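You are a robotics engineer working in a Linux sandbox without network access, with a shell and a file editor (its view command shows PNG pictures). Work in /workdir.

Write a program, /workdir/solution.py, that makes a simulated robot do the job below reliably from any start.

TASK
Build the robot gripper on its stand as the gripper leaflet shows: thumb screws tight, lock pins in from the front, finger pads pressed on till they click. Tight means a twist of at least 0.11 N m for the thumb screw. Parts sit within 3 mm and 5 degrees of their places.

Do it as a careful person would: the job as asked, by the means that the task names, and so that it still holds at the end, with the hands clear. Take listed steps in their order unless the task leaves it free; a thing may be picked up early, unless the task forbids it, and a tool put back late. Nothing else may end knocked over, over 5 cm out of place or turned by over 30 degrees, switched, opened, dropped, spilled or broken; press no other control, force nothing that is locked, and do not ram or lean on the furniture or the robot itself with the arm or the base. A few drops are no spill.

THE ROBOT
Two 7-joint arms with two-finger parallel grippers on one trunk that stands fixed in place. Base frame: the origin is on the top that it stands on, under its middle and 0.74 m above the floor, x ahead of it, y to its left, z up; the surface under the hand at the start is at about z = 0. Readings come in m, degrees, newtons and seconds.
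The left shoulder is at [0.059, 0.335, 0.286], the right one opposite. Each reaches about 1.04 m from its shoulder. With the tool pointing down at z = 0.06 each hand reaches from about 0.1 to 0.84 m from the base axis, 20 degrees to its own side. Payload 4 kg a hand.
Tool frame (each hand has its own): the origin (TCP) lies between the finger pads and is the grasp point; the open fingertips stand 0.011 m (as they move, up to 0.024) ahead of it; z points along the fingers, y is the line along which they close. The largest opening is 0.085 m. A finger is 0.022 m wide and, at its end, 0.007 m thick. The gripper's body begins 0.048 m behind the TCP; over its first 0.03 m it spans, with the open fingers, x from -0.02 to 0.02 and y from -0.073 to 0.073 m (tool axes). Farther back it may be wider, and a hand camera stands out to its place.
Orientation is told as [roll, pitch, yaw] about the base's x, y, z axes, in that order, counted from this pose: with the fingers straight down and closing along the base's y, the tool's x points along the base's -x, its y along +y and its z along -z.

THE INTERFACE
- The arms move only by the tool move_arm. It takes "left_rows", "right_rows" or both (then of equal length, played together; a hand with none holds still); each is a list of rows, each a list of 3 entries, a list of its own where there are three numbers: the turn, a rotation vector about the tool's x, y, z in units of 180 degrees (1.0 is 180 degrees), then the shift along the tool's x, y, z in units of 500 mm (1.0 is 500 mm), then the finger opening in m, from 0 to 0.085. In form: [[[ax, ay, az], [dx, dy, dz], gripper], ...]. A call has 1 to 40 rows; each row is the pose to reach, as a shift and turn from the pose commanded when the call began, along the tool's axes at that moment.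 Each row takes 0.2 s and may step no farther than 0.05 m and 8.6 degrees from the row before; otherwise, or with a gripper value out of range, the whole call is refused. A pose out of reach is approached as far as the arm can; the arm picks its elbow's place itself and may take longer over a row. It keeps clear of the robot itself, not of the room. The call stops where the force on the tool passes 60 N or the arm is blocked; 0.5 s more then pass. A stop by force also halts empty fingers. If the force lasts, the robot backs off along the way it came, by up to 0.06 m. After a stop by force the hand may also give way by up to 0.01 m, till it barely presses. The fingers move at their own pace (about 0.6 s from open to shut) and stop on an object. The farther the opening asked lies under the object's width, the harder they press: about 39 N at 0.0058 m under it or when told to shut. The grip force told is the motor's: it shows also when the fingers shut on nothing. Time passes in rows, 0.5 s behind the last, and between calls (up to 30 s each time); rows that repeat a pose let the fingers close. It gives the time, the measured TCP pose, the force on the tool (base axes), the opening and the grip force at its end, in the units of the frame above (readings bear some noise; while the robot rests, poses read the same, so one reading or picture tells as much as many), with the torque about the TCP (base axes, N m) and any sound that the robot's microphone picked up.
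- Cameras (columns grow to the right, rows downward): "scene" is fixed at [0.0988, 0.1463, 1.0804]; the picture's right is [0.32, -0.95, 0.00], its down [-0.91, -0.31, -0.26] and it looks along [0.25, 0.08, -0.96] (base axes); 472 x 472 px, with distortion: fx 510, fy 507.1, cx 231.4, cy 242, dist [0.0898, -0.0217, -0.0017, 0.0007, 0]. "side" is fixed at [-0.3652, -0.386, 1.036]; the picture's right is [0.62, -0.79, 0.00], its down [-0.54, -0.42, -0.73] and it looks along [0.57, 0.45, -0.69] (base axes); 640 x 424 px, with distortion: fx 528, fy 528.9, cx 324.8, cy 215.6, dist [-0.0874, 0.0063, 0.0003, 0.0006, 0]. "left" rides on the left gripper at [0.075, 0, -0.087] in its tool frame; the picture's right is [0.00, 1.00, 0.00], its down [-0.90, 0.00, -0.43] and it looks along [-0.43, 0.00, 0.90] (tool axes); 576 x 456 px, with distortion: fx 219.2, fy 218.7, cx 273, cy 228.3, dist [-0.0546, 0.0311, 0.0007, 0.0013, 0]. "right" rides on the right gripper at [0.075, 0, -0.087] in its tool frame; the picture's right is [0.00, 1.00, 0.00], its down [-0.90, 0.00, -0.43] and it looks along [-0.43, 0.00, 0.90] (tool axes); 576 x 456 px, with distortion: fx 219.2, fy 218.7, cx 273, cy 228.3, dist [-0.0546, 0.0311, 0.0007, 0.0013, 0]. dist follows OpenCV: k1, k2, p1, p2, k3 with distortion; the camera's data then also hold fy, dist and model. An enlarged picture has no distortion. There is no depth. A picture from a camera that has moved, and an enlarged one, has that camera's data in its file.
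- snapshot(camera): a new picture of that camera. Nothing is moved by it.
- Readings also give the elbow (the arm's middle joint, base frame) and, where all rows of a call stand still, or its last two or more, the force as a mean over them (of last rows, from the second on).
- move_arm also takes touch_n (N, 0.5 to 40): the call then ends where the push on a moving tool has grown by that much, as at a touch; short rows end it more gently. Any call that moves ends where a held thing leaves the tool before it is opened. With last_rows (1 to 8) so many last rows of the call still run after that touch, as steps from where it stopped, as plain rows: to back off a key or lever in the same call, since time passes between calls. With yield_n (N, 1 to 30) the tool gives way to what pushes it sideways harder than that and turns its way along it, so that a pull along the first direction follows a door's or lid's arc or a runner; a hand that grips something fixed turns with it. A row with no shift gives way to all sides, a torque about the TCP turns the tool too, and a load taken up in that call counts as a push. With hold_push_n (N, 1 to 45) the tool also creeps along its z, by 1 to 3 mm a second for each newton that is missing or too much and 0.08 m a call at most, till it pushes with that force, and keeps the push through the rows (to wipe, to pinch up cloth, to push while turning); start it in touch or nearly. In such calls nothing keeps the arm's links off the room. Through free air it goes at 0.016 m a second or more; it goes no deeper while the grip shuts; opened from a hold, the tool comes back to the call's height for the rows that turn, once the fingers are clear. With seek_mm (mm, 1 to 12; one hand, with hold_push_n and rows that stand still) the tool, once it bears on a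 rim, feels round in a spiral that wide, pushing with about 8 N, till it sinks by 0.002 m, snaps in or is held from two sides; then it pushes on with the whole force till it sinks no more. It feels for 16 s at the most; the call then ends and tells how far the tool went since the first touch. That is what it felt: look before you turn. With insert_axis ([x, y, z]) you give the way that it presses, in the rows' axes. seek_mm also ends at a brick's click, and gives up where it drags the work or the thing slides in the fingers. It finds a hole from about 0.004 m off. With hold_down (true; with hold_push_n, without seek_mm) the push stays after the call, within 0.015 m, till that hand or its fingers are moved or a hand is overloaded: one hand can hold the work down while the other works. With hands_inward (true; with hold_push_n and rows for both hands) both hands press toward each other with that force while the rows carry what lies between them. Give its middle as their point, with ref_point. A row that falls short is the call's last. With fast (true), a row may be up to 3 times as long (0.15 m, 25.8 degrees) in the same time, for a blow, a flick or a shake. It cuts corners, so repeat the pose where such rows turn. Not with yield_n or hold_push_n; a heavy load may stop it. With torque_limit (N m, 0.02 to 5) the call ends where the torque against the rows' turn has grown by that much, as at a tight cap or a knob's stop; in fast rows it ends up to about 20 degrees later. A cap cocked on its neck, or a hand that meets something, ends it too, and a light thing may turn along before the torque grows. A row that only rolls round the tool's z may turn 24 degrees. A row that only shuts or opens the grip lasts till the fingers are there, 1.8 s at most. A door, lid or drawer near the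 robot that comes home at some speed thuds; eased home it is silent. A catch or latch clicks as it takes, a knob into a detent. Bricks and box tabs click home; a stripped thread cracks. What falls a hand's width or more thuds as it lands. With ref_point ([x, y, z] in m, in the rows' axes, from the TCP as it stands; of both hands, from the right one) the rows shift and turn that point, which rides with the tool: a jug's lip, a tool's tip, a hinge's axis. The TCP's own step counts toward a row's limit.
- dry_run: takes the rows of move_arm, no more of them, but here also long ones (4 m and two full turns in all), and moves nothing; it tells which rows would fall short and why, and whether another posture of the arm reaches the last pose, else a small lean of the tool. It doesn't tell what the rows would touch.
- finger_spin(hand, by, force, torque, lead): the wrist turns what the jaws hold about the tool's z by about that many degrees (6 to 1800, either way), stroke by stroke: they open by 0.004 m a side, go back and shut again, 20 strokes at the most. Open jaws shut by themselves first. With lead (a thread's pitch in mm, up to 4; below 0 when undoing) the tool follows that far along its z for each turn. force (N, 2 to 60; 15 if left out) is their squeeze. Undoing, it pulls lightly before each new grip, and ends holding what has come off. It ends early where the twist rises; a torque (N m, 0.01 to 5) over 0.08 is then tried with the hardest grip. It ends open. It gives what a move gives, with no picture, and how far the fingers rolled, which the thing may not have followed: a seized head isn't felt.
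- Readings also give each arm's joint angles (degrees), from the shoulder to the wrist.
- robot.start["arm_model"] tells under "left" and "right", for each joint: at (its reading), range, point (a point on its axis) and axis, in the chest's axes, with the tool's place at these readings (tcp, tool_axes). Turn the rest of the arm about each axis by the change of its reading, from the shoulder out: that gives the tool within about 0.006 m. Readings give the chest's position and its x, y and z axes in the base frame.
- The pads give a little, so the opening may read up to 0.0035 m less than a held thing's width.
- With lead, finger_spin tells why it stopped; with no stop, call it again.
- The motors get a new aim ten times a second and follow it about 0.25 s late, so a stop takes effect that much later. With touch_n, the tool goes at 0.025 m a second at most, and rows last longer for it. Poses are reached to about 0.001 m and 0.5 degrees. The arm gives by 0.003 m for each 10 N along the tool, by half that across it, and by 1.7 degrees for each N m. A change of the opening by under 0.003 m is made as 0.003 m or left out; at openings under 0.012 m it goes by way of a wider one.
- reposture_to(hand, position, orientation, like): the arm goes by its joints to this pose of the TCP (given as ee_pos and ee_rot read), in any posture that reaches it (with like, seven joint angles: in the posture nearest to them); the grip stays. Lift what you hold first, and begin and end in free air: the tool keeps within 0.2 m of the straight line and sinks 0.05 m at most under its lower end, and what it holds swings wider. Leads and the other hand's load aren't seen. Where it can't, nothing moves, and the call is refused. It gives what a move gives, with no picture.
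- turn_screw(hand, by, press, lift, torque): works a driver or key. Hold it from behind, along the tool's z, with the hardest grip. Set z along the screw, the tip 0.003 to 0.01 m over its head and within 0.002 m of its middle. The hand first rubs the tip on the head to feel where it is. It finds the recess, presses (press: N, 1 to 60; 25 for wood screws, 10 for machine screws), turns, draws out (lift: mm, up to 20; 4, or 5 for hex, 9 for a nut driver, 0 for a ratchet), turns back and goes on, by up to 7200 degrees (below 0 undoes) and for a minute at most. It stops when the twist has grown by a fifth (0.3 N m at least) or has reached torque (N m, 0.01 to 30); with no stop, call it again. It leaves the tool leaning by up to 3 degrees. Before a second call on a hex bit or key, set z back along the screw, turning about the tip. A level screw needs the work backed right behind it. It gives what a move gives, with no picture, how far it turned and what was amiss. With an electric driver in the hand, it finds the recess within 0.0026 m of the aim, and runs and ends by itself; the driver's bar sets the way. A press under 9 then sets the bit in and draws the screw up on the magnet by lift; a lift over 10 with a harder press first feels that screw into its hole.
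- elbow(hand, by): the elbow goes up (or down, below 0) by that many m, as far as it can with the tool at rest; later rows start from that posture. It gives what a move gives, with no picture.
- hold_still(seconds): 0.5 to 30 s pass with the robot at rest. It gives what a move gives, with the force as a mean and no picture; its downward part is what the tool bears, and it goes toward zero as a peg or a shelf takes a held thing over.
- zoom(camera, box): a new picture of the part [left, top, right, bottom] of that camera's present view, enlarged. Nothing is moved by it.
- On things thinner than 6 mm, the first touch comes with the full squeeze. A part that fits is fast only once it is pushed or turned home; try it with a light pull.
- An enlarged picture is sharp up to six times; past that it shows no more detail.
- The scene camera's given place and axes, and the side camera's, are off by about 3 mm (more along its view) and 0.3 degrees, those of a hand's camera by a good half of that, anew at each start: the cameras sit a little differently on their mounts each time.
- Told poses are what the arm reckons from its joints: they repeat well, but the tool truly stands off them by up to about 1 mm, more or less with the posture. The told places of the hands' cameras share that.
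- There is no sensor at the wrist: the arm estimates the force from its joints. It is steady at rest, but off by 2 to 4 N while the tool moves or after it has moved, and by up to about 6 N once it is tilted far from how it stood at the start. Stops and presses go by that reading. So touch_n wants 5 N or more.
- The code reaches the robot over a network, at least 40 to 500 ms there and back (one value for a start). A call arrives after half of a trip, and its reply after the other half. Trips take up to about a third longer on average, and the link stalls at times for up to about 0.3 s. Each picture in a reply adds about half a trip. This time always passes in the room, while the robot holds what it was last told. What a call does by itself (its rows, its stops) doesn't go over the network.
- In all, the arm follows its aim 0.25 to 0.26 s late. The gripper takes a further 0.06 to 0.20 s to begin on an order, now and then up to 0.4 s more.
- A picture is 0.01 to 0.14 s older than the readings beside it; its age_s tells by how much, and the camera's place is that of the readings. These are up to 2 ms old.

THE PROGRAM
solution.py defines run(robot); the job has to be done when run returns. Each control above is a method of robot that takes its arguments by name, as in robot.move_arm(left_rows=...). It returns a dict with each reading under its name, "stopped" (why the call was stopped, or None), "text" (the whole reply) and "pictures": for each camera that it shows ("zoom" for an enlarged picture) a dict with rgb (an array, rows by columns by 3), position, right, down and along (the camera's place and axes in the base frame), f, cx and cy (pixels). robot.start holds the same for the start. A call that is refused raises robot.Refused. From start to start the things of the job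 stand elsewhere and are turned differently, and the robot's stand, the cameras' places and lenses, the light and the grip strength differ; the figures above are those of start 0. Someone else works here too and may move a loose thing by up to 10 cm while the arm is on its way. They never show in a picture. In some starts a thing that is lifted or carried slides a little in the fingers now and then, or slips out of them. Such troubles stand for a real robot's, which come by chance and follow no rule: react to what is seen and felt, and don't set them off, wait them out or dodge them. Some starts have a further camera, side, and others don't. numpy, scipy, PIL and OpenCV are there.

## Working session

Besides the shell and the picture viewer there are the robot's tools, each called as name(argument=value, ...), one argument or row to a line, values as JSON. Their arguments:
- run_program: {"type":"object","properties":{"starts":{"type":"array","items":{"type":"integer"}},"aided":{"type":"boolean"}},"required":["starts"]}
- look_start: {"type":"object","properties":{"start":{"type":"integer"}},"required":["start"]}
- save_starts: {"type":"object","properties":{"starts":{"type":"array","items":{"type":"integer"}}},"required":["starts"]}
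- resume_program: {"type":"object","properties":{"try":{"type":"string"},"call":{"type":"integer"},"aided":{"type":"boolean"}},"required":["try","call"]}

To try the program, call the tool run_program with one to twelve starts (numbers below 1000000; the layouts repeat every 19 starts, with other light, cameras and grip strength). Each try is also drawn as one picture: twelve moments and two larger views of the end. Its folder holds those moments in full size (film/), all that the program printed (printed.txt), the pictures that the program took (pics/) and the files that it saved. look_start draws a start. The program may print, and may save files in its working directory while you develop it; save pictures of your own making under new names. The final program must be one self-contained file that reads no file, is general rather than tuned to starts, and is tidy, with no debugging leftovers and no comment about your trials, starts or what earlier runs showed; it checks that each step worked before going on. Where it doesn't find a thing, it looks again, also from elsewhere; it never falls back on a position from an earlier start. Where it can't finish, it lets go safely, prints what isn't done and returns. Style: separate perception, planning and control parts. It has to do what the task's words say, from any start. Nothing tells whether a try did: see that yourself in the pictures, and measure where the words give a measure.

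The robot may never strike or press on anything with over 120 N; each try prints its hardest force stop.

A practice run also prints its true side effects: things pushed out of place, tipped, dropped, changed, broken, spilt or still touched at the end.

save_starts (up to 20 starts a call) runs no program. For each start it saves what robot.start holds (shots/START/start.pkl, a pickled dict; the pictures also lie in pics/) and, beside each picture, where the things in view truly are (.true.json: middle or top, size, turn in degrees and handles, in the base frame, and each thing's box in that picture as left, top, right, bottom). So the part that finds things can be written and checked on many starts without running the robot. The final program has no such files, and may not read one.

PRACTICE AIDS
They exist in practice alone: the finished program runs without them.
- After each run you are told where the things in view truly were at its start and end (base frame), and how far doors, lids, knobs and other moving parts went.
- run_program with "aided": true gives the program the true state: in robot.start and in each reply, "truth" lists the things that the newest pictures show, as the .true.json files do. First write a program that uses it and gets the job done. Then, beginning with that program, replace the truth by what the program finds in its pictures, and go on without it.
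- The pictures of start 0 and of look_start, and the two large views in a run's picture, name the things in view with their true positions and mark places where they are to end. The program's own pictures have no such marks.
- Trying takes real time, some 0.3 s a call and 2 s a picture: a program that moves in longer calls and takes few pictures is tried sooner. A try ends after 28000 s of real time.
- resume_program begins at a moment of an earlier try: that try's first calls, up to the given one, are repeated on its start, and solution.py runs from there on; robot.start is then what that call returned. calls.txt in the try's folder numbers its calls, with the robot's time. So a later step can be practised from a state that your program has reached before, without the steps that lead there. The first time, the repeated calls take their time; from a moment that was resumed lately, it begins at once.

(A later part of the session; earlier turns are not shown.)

```bash
cd /workdir; ls; ls dev; wc -l dev/*.py; cat dev/m00_base.py dev/m10_solid.py
```

```text
dev
mont.py
pics
runs
shots
show.py
solution.py
start0
tmp
__pycache__
m00_base.py
m10_solid.py
m11_parts.py
m12_kinds.py
m20_view.py
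m21_search.py
m30_kin.py
meas.py
old_solid.py
old_view.py
xl.py
   83 dev/m00_base.py
  186 dev/m10_solid.py
  149 dev/m11_parts.py
   86 dev/m12_kinds.py
  178 dev/m20_view.py
  226 dev/m21_search.py
   95 dev/m30_kin.py
   77 dev/meas.py
  135 dev/old_solid.py
   80 dev/old_view.py
   81 dev/xl.py
 1376 total
"""Builds the robot gripper on its stand, step by step as its leaflet shows.

The file has five parts: geometry and the shapes of the things, perception
(finding those shapes in pictures), planning (grasps, postures, paths), control
(the robot's calls) and the job itself. Poses are 4 x 4 matrices in the base
frame and lengths are in metres, unless a name or a comment says otherwise.
"""
import copy
import functools
import itertools

import cv2
import numpy as np
from scipy.spatial import ConvexHull
from scipy.spatial.transform import Rotation

cv2.setNumThreads(1)

# ============================================================================
# Geometry
# ============================================================================

MM = 0.001
X, Y, Z = np.eye(3)
HANDS = ("left", "right")
TOOL_DOWN = np.diag([-1.0, 1.0, -1.0])


def unit(v):
    v = np.asarray(v, float)
    return v / np.maximum(np.linalg.norm(v, axis=-1, keepdims=True), 1e-12)


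def turn(axis, degrees):
    return Rotation.from_rotvec(unit(axis) * np.radians(degrees)).as_matrix()


def pose(position=(0, 0, 0), rotation=None):
    T = np.eye(4)
    T[:3, 3] = position
    if rotation is not None:
        T[:3, :3] = rotation
    return T


def inverse(T):
    return pose(-T[:3, :3].T @ T[:3, 3], T[:3, :3].T)


def place(T, points):
    return np.asarray(points) @ T[:3, :3].T + T[:3, 3]


def shifted(T, offset):
    """The pose moved by an offset given in the base frame."""
    return pose(T[:3, 3] + offset, T[:3, :3])


def rotvec(R):
    return Rotation.from_matrix(R).as_rotvec()


def angle(a, b):
    return np.degrees(np.arccos(np.clip(unit(a) @ unit(b), -1, 1)))


def apart(A, B):
    """Distance and angle (degrees) between two poses."""
    return (np.linalg.norm(A[:3, 3] - B[:3, 3]),
            np.degrees(np.linalg.norm(rotvec(A[:3, :3].T @ B[:3, :3]))))


def between(A, B, share):
    spin = Rotation.from_rotvec(rotvec(A[:3, :3].T @ B[:3, :3]) * share).as_matrix()
    return pose(A[:3, 3] + (B[:3, 3] - A[:3, 3]) * share, A[:3, :3] @ spin)


def heading(v):
    return np.degrees(np.arctan2(v[1], v[0]))


def wrap(degrees):
    return (degrees + 180) % 360 - 180
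from m00_base import *
# ---8<---
# ============================================================================
# Shapes
# ============================================================================

PAINTS = ("steel", "white", "dark", "red", "orange", "yellow", "brass", "green")


def block(x, y, z):
    """Corners of a box; a single number is a size centred on zero."""
    spans = [(-s / 2, s / 2) if np.isscalar(s) else s for s in (x, y, z)]
    return np.array(list(itertools.product(*spans)), float)


def lathe(*rings, at=(0, 0), sides=24):
    """Corners of a round body about z from its rings, each (diameter, z)."""
    a = np.arange(sides) * 2 * np.pi / sides
    return np.vstack([np.c_[at[0] + d / 2 * np.cos(a), at[1] + d / 2 * np.sin(a), np.full(sides, z)]
                      for d, z in rings])


def rod(diameter, z, at=(0, 0)):
    return lathe((diameter, z[0]), (diameter, z[1]), at=at)


def cross_rod(diameter, y, at):
    """Corners of a cylinder along y, at a place given as (x, z)."""
    return rod(diameter, y, at)[:, [0, 2, 1]]


def directions(count):
    """Directions spread evenly over the sphere."""
    n = np.arange(count) + 0.5
    z, a = 1 - 2 * n / count, n * np.pi * (3 - np.sqrt(5))
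    return np.c_[np.sqrt(1 - z * z) * np.cos(a), np.sqrt(1 - z * z) * np.sin(a), z]


class Solid:
    """A convex body from corners in mm; with the paint "hole" it cuts the bodies listed before it."""

    def __init__(self, corners, paint, rounding=0.0):
        self.corners, self.paint, self.rounding = np.array(corners, float) * MM, paint, rounding * MM
        hull = ConvexHull(self.corners)
        self.planes = hull.equations[np.unique(hull.equations.round(5), axis=0, return_index=True)[1]]
        self.triangles, self.normals = self.corners[hull.simplices], hull.equations[:, :3]
        self.neighbours = hull.neighbors

    def depth(self, points):
        """How far points lie inside the solid (below zero: outside)."""
        return -(points @ self.planes[:, :3].T + self.planes[:, 3]).max(-1)

    def ridges(self, spacing):
        """Points along the edges, with direction, both faces' normals and the length each stands for."""
        face, corner = np.nonzero((self.neighbours > np.arange(len(self.normals))[:, None])
                                  & (np.einsum("fi,fki->fk", self.normals, self.normals[self.neighbours]) < 0.9999))
        a, b = (self.triangles[face, (corner + k) % 3] for k in (1, 2))
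        length = np.linalg.norm(b - a, axis=1)
        count = np.maximum(1, np.round(length / spacing - 0.01)).astype(int)
        share = np.concatenate([(np.arange(n) + 0.5) / n for n in count])[:, None]
        n = np.repeat(np.arange(len(face)), count)
        return np.c_[a[n] + (b - a)[n] * share, unit(b - a)[n], self.normals[face][n],
                     self.normals[self.neighbours[face, corner]][n], (length / count)[n]]

    def skin(self, spacing):
        """Points spread over the faces, with their normals."""
        a, b, c = self.triangles.swapaxes(0, 1)
        area = np.linalg.norm(np.cross(b - a, c - a), axis=1) / 2
        steps = np.arange(max(2, int(area.sum() / spacing ** 2))) + 0.5
        face = np.searchsorted(np.cumsum(area), steps / len(steps) * area.sum())
        u, v = np.sqrt(steps * 0.7548777 % 1)[:, None], (steps * 0.5698403 % 1)[:, None]
        return a[face] * (1 - u) + (b[face] * (1 - v) + c[face] * v) * u, self.normals[face]

    def crossing(self, starts, rays, grow):
        """Where along rays (0 at their starts, 1 at their ends) they enter and leave the solid."""
        height = starts @ self.planes[:, :3].T + self.planes[:, 3] - grow
        slope = rays @ self.planes[:, :3].T
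        at = -height / np.where(np.abs(slope) < 1e-12, 1e-12, slope)
        return (np.where(slope <= -1e-12, at, 0).max(1, initial=0),
                np.where(slope > -1e-12, at, 1).min(1, initial=1))


class Shape:
    """A rigid thing made of solids and holes, with the edges and paints that a camera sees of it."""

    SIGHTS = directions(400)
    EDGE_MARKS, PAINT_MARKS = 72, 24

    def __init__(self, pieces, spacing=1.2):
        self.pieces, self.spacing = pieces, spacing * MM
        self.solids = [s for s in pieces if s.paint != "hole"]
        self.corners = np.vstack([s.corners for s in self.solids])
        self.middle = (self.corners.min(0) + self.corners.max(0)) / 2
        self.radius = np.linalg.norm(self.corners - self.middle, axis=1).max()
        self._marks = {}

    def filled(self, points, margin=0.0):
        inside = np.zeros(points.shape[:-1], bool)
        for piece in self.pieces:
            within = piece.depth(points) > (margin if piece.paint == "hole" else -margin)
            inside = inside & ~within if piece.paint == "hole" else inside | within
        return inside

    def edges(self):
        """Rows of: point, direction, two normals, length, rounding, is smooth, can be a contour."""
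        rows = []
        a = (np.arange(8) + 0.5)[:, None, None] * np.pi / 4
        for piece in self.pieces:
            e = piece.ridges(self.spacing)
            ring = np.cos(a) * e[:, 6:9] + np.sin(a) * np.cross(e[:, 3:6], e[:, 6:9])
            share = self.filled(e[:, :3] + 0.1 * MM * ring).sum(0)
            smooth = np.sum(e[:, 6:9] * e[:, 9:12], 1) > 0.9
            outer = (share > 0) & (share < 4)
            inlay = piece.paint != "hole" and not any(
                s is not piece and s.paint == piece.paint and (s.depth(piece.corners) > -0.1 * MM).any()
                for s in self.solids)
            keep = np.where(smooth, (share > 0) & (share <= 4) & (piece.paint != "hole"),
                            (share > 0) & (share < 8) & ((share != 4) | inlay))
            rows.append(np.c_[e, np.where(outer, piece.rounding, 0), smooth, outer | smooth][keep])
        return np.vstack(rows)

    def skin(self):
        """Rows of: a point on the surface, its normal and its paint."""
        rows = []
        for solid in self.solids:
            points, normals = solid.skin(self.radius / 12)
            bare = self.filled(points - 0.1 * MM * normals) & ~self.filled(points + 0.1 * MM * normals)
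            rows.append(np.c_[points, normals, np.full(len(points), PAINTS.index(solid.paint))][bare])
        return np.vstack(rows)

    def hides(self, points, eye):
        """Which points the shape hides from an eye; both are in the shape's frame."""
        rays = eye - points
        nearest = np.clip(np.sum((self.middle - points) * rays, 1) / np.sum(rays * rays, 1), 0, 1)
        near = np.linalg.norm(points + nearest[:, None] * rays - self.middle, axis=1) < self.radius
        hidden = np.zeros(len(points), bool)
        if near.any():
            starts, rays, gaps = points[near], rays[near], []
            for piece in reversed(self.pieces):
                if piece.paint == "hole":
                    gaps.append(piece.crossing(starts, rays, 0.05 * MM))
                    continue
                enter, leave = piece.crossing(starts, rays, -0.05 * MM)
                blocked = enter < leave
                for begin, end in gaps:
                    blocked &= (begin > enter) | (end < leave)
                hidden[near] |= blocked
        return hidden

    def edges_facing(self, eye):
        """The numbers of the edge points that an eye sees."""
        rays = eye - self.edges[:, :3]
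        first, second = (np.sum(self.edges[:, k:k + 3] * rays, 1) > 0 for k in (6, 9))
        chosen = np.flatnonzero((first != second) | (self.edges[:, 14] == 0))
        return chosen[~self.hides(self.edges[chosen, :3], eye)]

    def outline(self, eye, chosen):
        """Where those edges appear to the eye, with their directions and weights."""
        e = self.edges[chosen]
        point, along, first, second, rounding = e[:, :3], e[:, 3:6], e[:, 6:9], e[:, 9:12], e[:, 13:14]
        ray, out = unit(eye - point), unit(first + second)
        contour = (np.sum(first * ray, 1) * np.sum(second * ray, 1) < 0) & (e[:, 15] > 0)
        across = np.cross(along, ray)
        rim = unit(across) * np.sign(np.sum(across * out, 1))[:, None]
        core = point - rounding * (first + second) / (1 + np.sum(first * second, 1))[:, None]
        weight = e[:, 12] / MM * np.linalg.norm(across, axis=1) * np.where(contour, 1.0, 0.4)
        return core + rounding * np.where(contour[:, None], rim, out), along, weight

    def marks(self, sights):
        """For each line of sight a fixed number of edge and paint points: rows of point, direction, paint."""
        nearest = np.argmax(sights @ self.SIGHTS.T, -1)
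        for n in set(nearest) - set(self._marks):
            eye = self.middle + self.SIGHTS[n] * 0.4
            points, along, weight = self.outline(eye, self.edges_facing(eye))
            skin = self.skin[~self.hides(self.skin[:, :3], eye)]
            shown = np.abs(skin[:, 3:6] @ self.SIGHTS[n])
            self._marks[n] = np.vstack([
                np.c_[points, along, -np.ones(len(points))][sample_evenly(weight, self.EDGE_MARKS)],
                skin[sample_evenly(shown, self.PAINT_MARKS)]]).astype(np.float32)
        return np.array([self._marks[n] for n in nearest])


def sample_evenly(weights, count):
    return np.searchsorted(np.cumsum(weights), (np.arange(count) + 0.5) / count * weights.sum())
```

```bash
cd /workdir; cat dev/m11_parts.py dev/m12_kinds.py
```

```text
from m10_solid import *
# ---8<---
def housing_shape():
    """The housing on its stand: origin in the middle of its top, x to the right, y to the back."""
    pieces = [Solid(block(148, 54, (-33.3, 0)), "dark", 1.4),
              Solid(block(101, 44.6, (-11.8, 0)), "hole"),
              Solid(block(100.9, 44.5, (-12.5, -11.75)), "steel"),
              Solid(lathe((5.9, -12), (5.9, -0.3), (4.3, 0.5)), "steel"),
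              Solid(block(120, 90, (-70, -62.3)), "steel", 1.0),
              Solid(block(25.4, (-40.6, -27), (-28.6, -9.8)), "steel", 0.4),
              Solid(block(18.5, (-37.25, -28.65), (-26.5, -9.8)), "hole")]
    for x in (-1, 1):
        pieces += [Solid(rod(10.6, (-3, 0), (64 * x, 0)), "brass"),
                   Solid(rod(5.6, (-12, 0), (64 * x, 0)), "hole"),
                   Solid(block(19.5, (-41.45, -27), (-28.6, -9.8)) + 62 * x * X, "steel", 0.4),
                   Solid(block(12.6, (-38.2, -27.6), (-26, -9.8)) + 62 * x * X, "hole")]
    return Shape(pieces, 2.2)


def board_shape():
    """A parts board with the block for its pin and the bar for its screw and sensor."""
    return Shape([Solid(block(240, 200, (0, 8)), "white", 0.8),
                  Solid(block(22, 24, (8, 36)) + [-75, -53, 0], "white", 0.6),
                  Solid(block((19, 97), (-14, 6), (8, 20)), "white", 0.6)], 3.0)


def cradle_shape():
    """What the cover's board has besides: the cover's rails and an empty socket."""
    return Shape([Solid(block((-30, 105), (35, 85), (8, 16)), "white"),
                  Solid(block(28, 18, (8, 26)) + [5, -65, 0], "white")], 3.0)


def leaflet_shape():
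    """The leaflet's sheet: origin in the middle of its foot, y to the back."""
    return Shape([Solid(block(420, (0, 2), (0, 297)) @ turn(X, -27).T, "white")], 6.0)


def pinion_shape():
    tooth = np.array([(r, side * width / 2, z) for r, width in ((9.3, 3.0), (11.5, 3.3), (13.7, 1.1))
                      for side in (-1, 1) for z in (0, 11)])
    return Shape([Solid(rod(19.3, (0, 11)), "brass"),
                  *[Solid(tooth @ turn(Z, a).T, "brass") for a in range(0, 360, 30)],
                  Solid(lathe((14, 11), (14, 23.3), (12.6, 24)), "brass"),
                  Solid(rod(6.4, (0, 24)), "hole")])


def rack_shape():
    """A rack: origin under its post, the bar along x."""
    tooth = np.array([(side * width / 2, y, z) for width, y in ((5.2, -14.6), (1.3, -10.3))
                      for side in (-1, 1) for z in (0, 11.5)])
    return Shape([Solid(block((-8.9, 62.9), (-21.7, -14.6), (0, 11.5)), "steel", 0.3),
                  Solid(block((-8.9, 8.9), (-14.6, 7.9), (0, 11.5)), "steel", 0.3),
                  *[Solid(tooth + (13 + 2 * np.pi * n) * X, "steel") for n in range(8)],
                  Solid(block(11.9, 15.9, (11.5, 35.8)), "steel", 0.8),
                  Solid(cross_rod(5.4, (-7.95, 7.95), (0, 26.7)), "hole")])


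def cover_shape():
    pieces = [Solid(block(148, 54, (0, 4.8)), "green", 1.0), Solid(rod(14.35, (0, 4.8)), "hole")]
    for x in (-1, 1):
        pieces += [Solid(rod(6.4, (0, 4.8), (64 * x, 0)), "hole"),
                   Solid(block((22.65 * x, 47.3 * x), 16.6, (0, 4.8)), "hole")]
    return Shape(pieces, 2.0)


def screw_shape():
    return Shape([Solid(rod(5.8, (0, 11)), "steel"), Solid(rod(11, (11, 22.3)), "steel"),
                  Solid(lathe((18, 22.3), (19.9, 23.3), (19.9, 34), (18, 35)), "dark")], 1.0)


def finger_shape():
    """A finger: origin under its socket, cranked toward x."""
    shank = np.vstack([block(19.6, 18.8, (24.3, 24.4)), block((8.4, 21.5), 18.8, (45, 50.2))])
    return Shape([Solid(block(22, 25.8, (0, 24.4)), "steel", 1.8), Solid(shank, "steel", 0.5),
                  Solid(block((11, 18.9), 13.9, (50.2, 68.3)), "steel", 1.4),
                  Solid(block(12.5, 16.5, (0, 19)), "hole"),
                  Solid(cross_rod(5.4, (-12.9, 12.9), (0, 9.5)), "hole")])


def pin_shape():
    """A lock pin: origin under its head, which is up."""
    return Shape([Solid(lathe((2.5, -27), (5, -24), (5, 0)), "steel"),
                  Solid(lathe((10.8, 0), (12.8, 1), (12.8, 14.6), (11.9, 15.65), (9.8, 16.1)), "red")], 1.0)


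def pad_shape():
    return Shape([Solid(block(14.7, 20.9, (0, 22)), "orange", 1.8), Solid(block(8, 14, (0, 18)), "hole")], 1.0)


def sensor_shape():
    return Shape([Solid(block(12, 10, (0, 40)), "yellow", 1.2), Solid(rod(7.5, (40, 49)), "steel")], 1.0)


def camera_shape():
    """The wrist camera: origin under its body, the plug toward y."""
    return Shape([Solid(block(43.7, 20.4, (0, 21.5)), "dark", 1.8),
                  Solid(block(17.9, (1, 9), (-16, 0)), "steel", 0.5),
                  *[Solid(rod(12, (21.5, 22.3), (x, 0)), "steel") for x in (-11, 11)]])


def fingertip(opening):
    """How far the fingertips stand ahead of the TCP."""
    return np.sqrt(0.0575 ** 2 - (opening / 2 - 0.0057) ** 2) - 0.033


def pad_solids(opening):
    """The hand's two pads, in the tool's frame."""
    half, tip, a = opening / 2 / MM, fingertip(opening) / MM, np.radians(np.arange(0, 91, 15))
    rim = [(x * (6 + 5 * np.cos(t)), tip - 5 + 5 * np.sin(t)) for x in (-1, 1) for t in a]
    rim += [(-11, tip - 37.4), (11, tip - 37.4)]
    return [Solid([(x, side * (half + y), z) for x, z in rim for y in (0, 6.65)], "dark") for side in (-1, 1)]


def linkage_solids(opening):
    """The backs of the pads and the links that carry them."""
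    half, tip = opening / 2 / MM, fingertip(opening) / MM
    joint, pivot = np.array([half + 7.5, tip - 44.5]), np.array([13.2, -77.5])
    swing = np.arctan2(*(joint - pivot)) - np.arctan2(37, 44)
    crank = np.array([30.6, -83.5]) + 31.7 * np.array([np.cos(swing + 0.12), -np.sin(swing + 0.12)])
    knuckle = joint + [18, -6.5]
    a = np.radians(np.arange(0, 360, 45))

    def link(*ends):
        return np.array([(x, y + 6.3 * np.cos(t), z + 6.3 * np.sin(t))
                         for (y, z), wide in ends for x in (-wide, wide) for t in a])

    bodies = [block(14.5, (half + 6.65, half + 13.4), (tip - 45, tip - 6.3)), link((joint, 14.5), (pivot, 19.5)),
              link((joint, 8), (knuckle, 8)), link((knuckle, 14.5), (crank, 14.5))]
    return [Solid(body * [1, side, 1], "dark") for body in bodies for side in (-1, 1)]


def palm_solids():
    """The rigid parts of the hand: palm, body, a box, the camera and its pod."""
    return [Solid(np.vstack([block(34, 40, (-50, -49)), block(36, 84, (-92, -82))]), "dark"),
            Solid(lathe((76, -92), (80, -150), (86, -200), sides=12), "dark"),
            Solid(block((-62, -35), 36, (-113, -72)), "dark"),
            Solid(block((35, 95), 28, (-120, -88)), "dark"),
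            Solid(block((35, 86), 92, (-172, -132)), "steel")]


@functools.lru_cache(maxsize=64)
def _hand_shape(tenths):
    opening = tenths * MM / 10
    return Shape(pad_solids(opening) + linkage_solids(opening) + palm_solids()[:2])


def hand_shape(opening):
    """What a hand's camera sees of that hand."""
    return _hand_shape(round(opening / MM * 10))
from m11_parts import *
# ---8<---
class Kind:
    """A kind of part: its shape, where it may be gripped and where it belongs.

    Every part goes in along its own -z. turns: how many times it matches itself round z.
    pinches: (box in mm, closing axis, cost). seats: its places, seen from the housing.
    host: the kind that receives it. travel: how far it goes in (mm). push: the force for that.
    """

    def __init__(self, name, shape, turns, pinches, seats, host, travel, push):
        self.name, self.shape, self.turns, self.pinches, self.seats = name, shape, turns, pinches, seats
        self.host, self.travel, self.push = host, travel * MM, push
        self.likenesses = np.array([pose(rotation=turn(Z, 360 * n / turns)) for n in range(turns)])

    def rests(self):
        """The ways it can lie on a flat top: (its up direction, the angle at which it tips), upright first."""
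        low, high = self.shape.corners.min(0), self.shape.corners.max(0)
        cloud = low + (high - low) * np.random.default_rng(0).random((20000, 3))
        weight = cloud[self.shape.filled(cloud)].mean(0) * ([0, 0, 1] if self.turns > 1 else 1)
        planes, found = Solid(self.shape.corners / MM, "steel").planes, []
        heights = -(planes[:, :3] @ weight + planes[:, 3])
        for normal, height in zip(planes[:, :3], heights):
            lean = planes[:, :3] @ normal
            room = (heights - height * lean) / np.sqrt(np.maximum(1 - lean ** 2, 1e-12))
            tips = np.degrees(np.arctan2(room[lean < 0.9999].min(), height))
            if tips > 2 and all(angle(S[:3, :3] @ -normal, up) > 12 for S in self.likenesses for up, _ in found):
                found.append((-normal, tips))
        return sorted(found, key=lambda rest: (rest[0][2] < 0.99, -rest[1]))

    def lying(self, up, yaw=0.0, at=(0, 0, 0)):
        """Its pose when it lies with that direction up, its middle over a point of the top."""
        R = turn(Z, yaw) @ Rotation.align_vectors([Z], [up])[0].as_matrix()
        middle = R @ self.shape.middle
        return pose(np.array(at) - [middle[0], middle[1], (self.shape.corners @ R.T)[:, 2].min()], R)

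    def most_like(self, T, other):
        """The one of a pose's likenesses that is turned least from another pose."""
        if self.turns >= 24:
            x = T[:3, :3].T @ other[:3, 0]
            return T @ pose(rotation=turn(Z, heading(x)))
        return min(T @ self.likenesses, key=lambda S: apart(S, other)[1])


def seat(x, y, z, yaw=0):
    return pose(np.array([x, y, z]) * MM, turn(Z, yaw))


def seat_pair(x, y, z):
    """A seat on the left and its mirror image, turned by half a turn."""
    return [seat(-x, y, z), seat(x, y, z, 180)]


HOUSING, BOARD, CRADLE, LEAFLET = housing_shape(), board_shape(), cradle_shape(), leaflet_shape()
HOUSING_TOP = 0.07

PINION = Kind("pinion", pinion_shape(), 12,
              [((14, 3, (11, 23.3)), 0, 0), ((27, 3, (0, 11)), 0, 2)],
              [seat(0, 0, -11.8)], None, 12.5, 8)
RACK = Kind("rack", rack_shape(), 1,
            [((11.9, 15, (11.5, 35)), 0, 0), ((11, 15.9, (11.5, 35)), 1, 0.5)],
            seat_pair(35, 0, -11.8), None, 12, 8)
COVER = Kind("cover", cover_shape(), 2,
             [(((x - 11, x + 11), 54, (0, 4.8)), 1, abs(x) / 40) for x in (0, -30, 30)],
             [seat(0, 0, 0)], None, 24, 8)
SCREW = Kind("thumb screw", screw_shape(), 24,
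             [((19.9, 3, (23, 34.5)), 0, 0)],
             seat_pair(64, 0, -6.2), None, 11, 5)
FINGER = Kind("finger", finger_shape(), 1,
              [(((2, 21), 18.8, (36, 50)), 1, 0), (((11, 18.9), 13, (50.2, 67.5)), 0, 0.5),
               ((20, 25.8, (2, 23)), 1, 1)],
              seat_pair(35, 0, 5.3), RACK, 19, 10)
PIN = Kind("lock pin", pin_shape(), 24,
           [((12.8, 3, (1, 15)), 0, 0)],
           [seat(x, -13, 14.85) @ pose(rotation=turn(X, 90)) for x in (-35, 35)], FINGER, 27, 20)
PAD = Kind("finger pad", pad_shape(), 2,
           [((14.7, 18, (2, 20.5)), 0, 0), ((12, 20.9, (2, 20.5)), 1, 0.2)],
           seat_pair(20.05, 0, 55.5), FINGER, 18, 28)
SENSOR = Kind("sensor", sensor_shape(), 2,
              [((12, 8, (20, 39)), 0, 0), ((10, 10, (20, 39)), 1, 0.3)],
              seat_pair(62, -32.9, -26), None, 16, 26)
CAMERA = Kind("wrist camera", camera_shape(), 1,
              [((43.7, 17, (2, 20)), 0, 0), ((40, 20.4, (2, 20)), 1, 0.5)],
              [seat(0, -37.9, -9.8)], None, 16, 26)
STEPS = (PINION, RACK, COVER, SCREW, FINGER, PIN, PAD, SENSOR, CAMERA)
```

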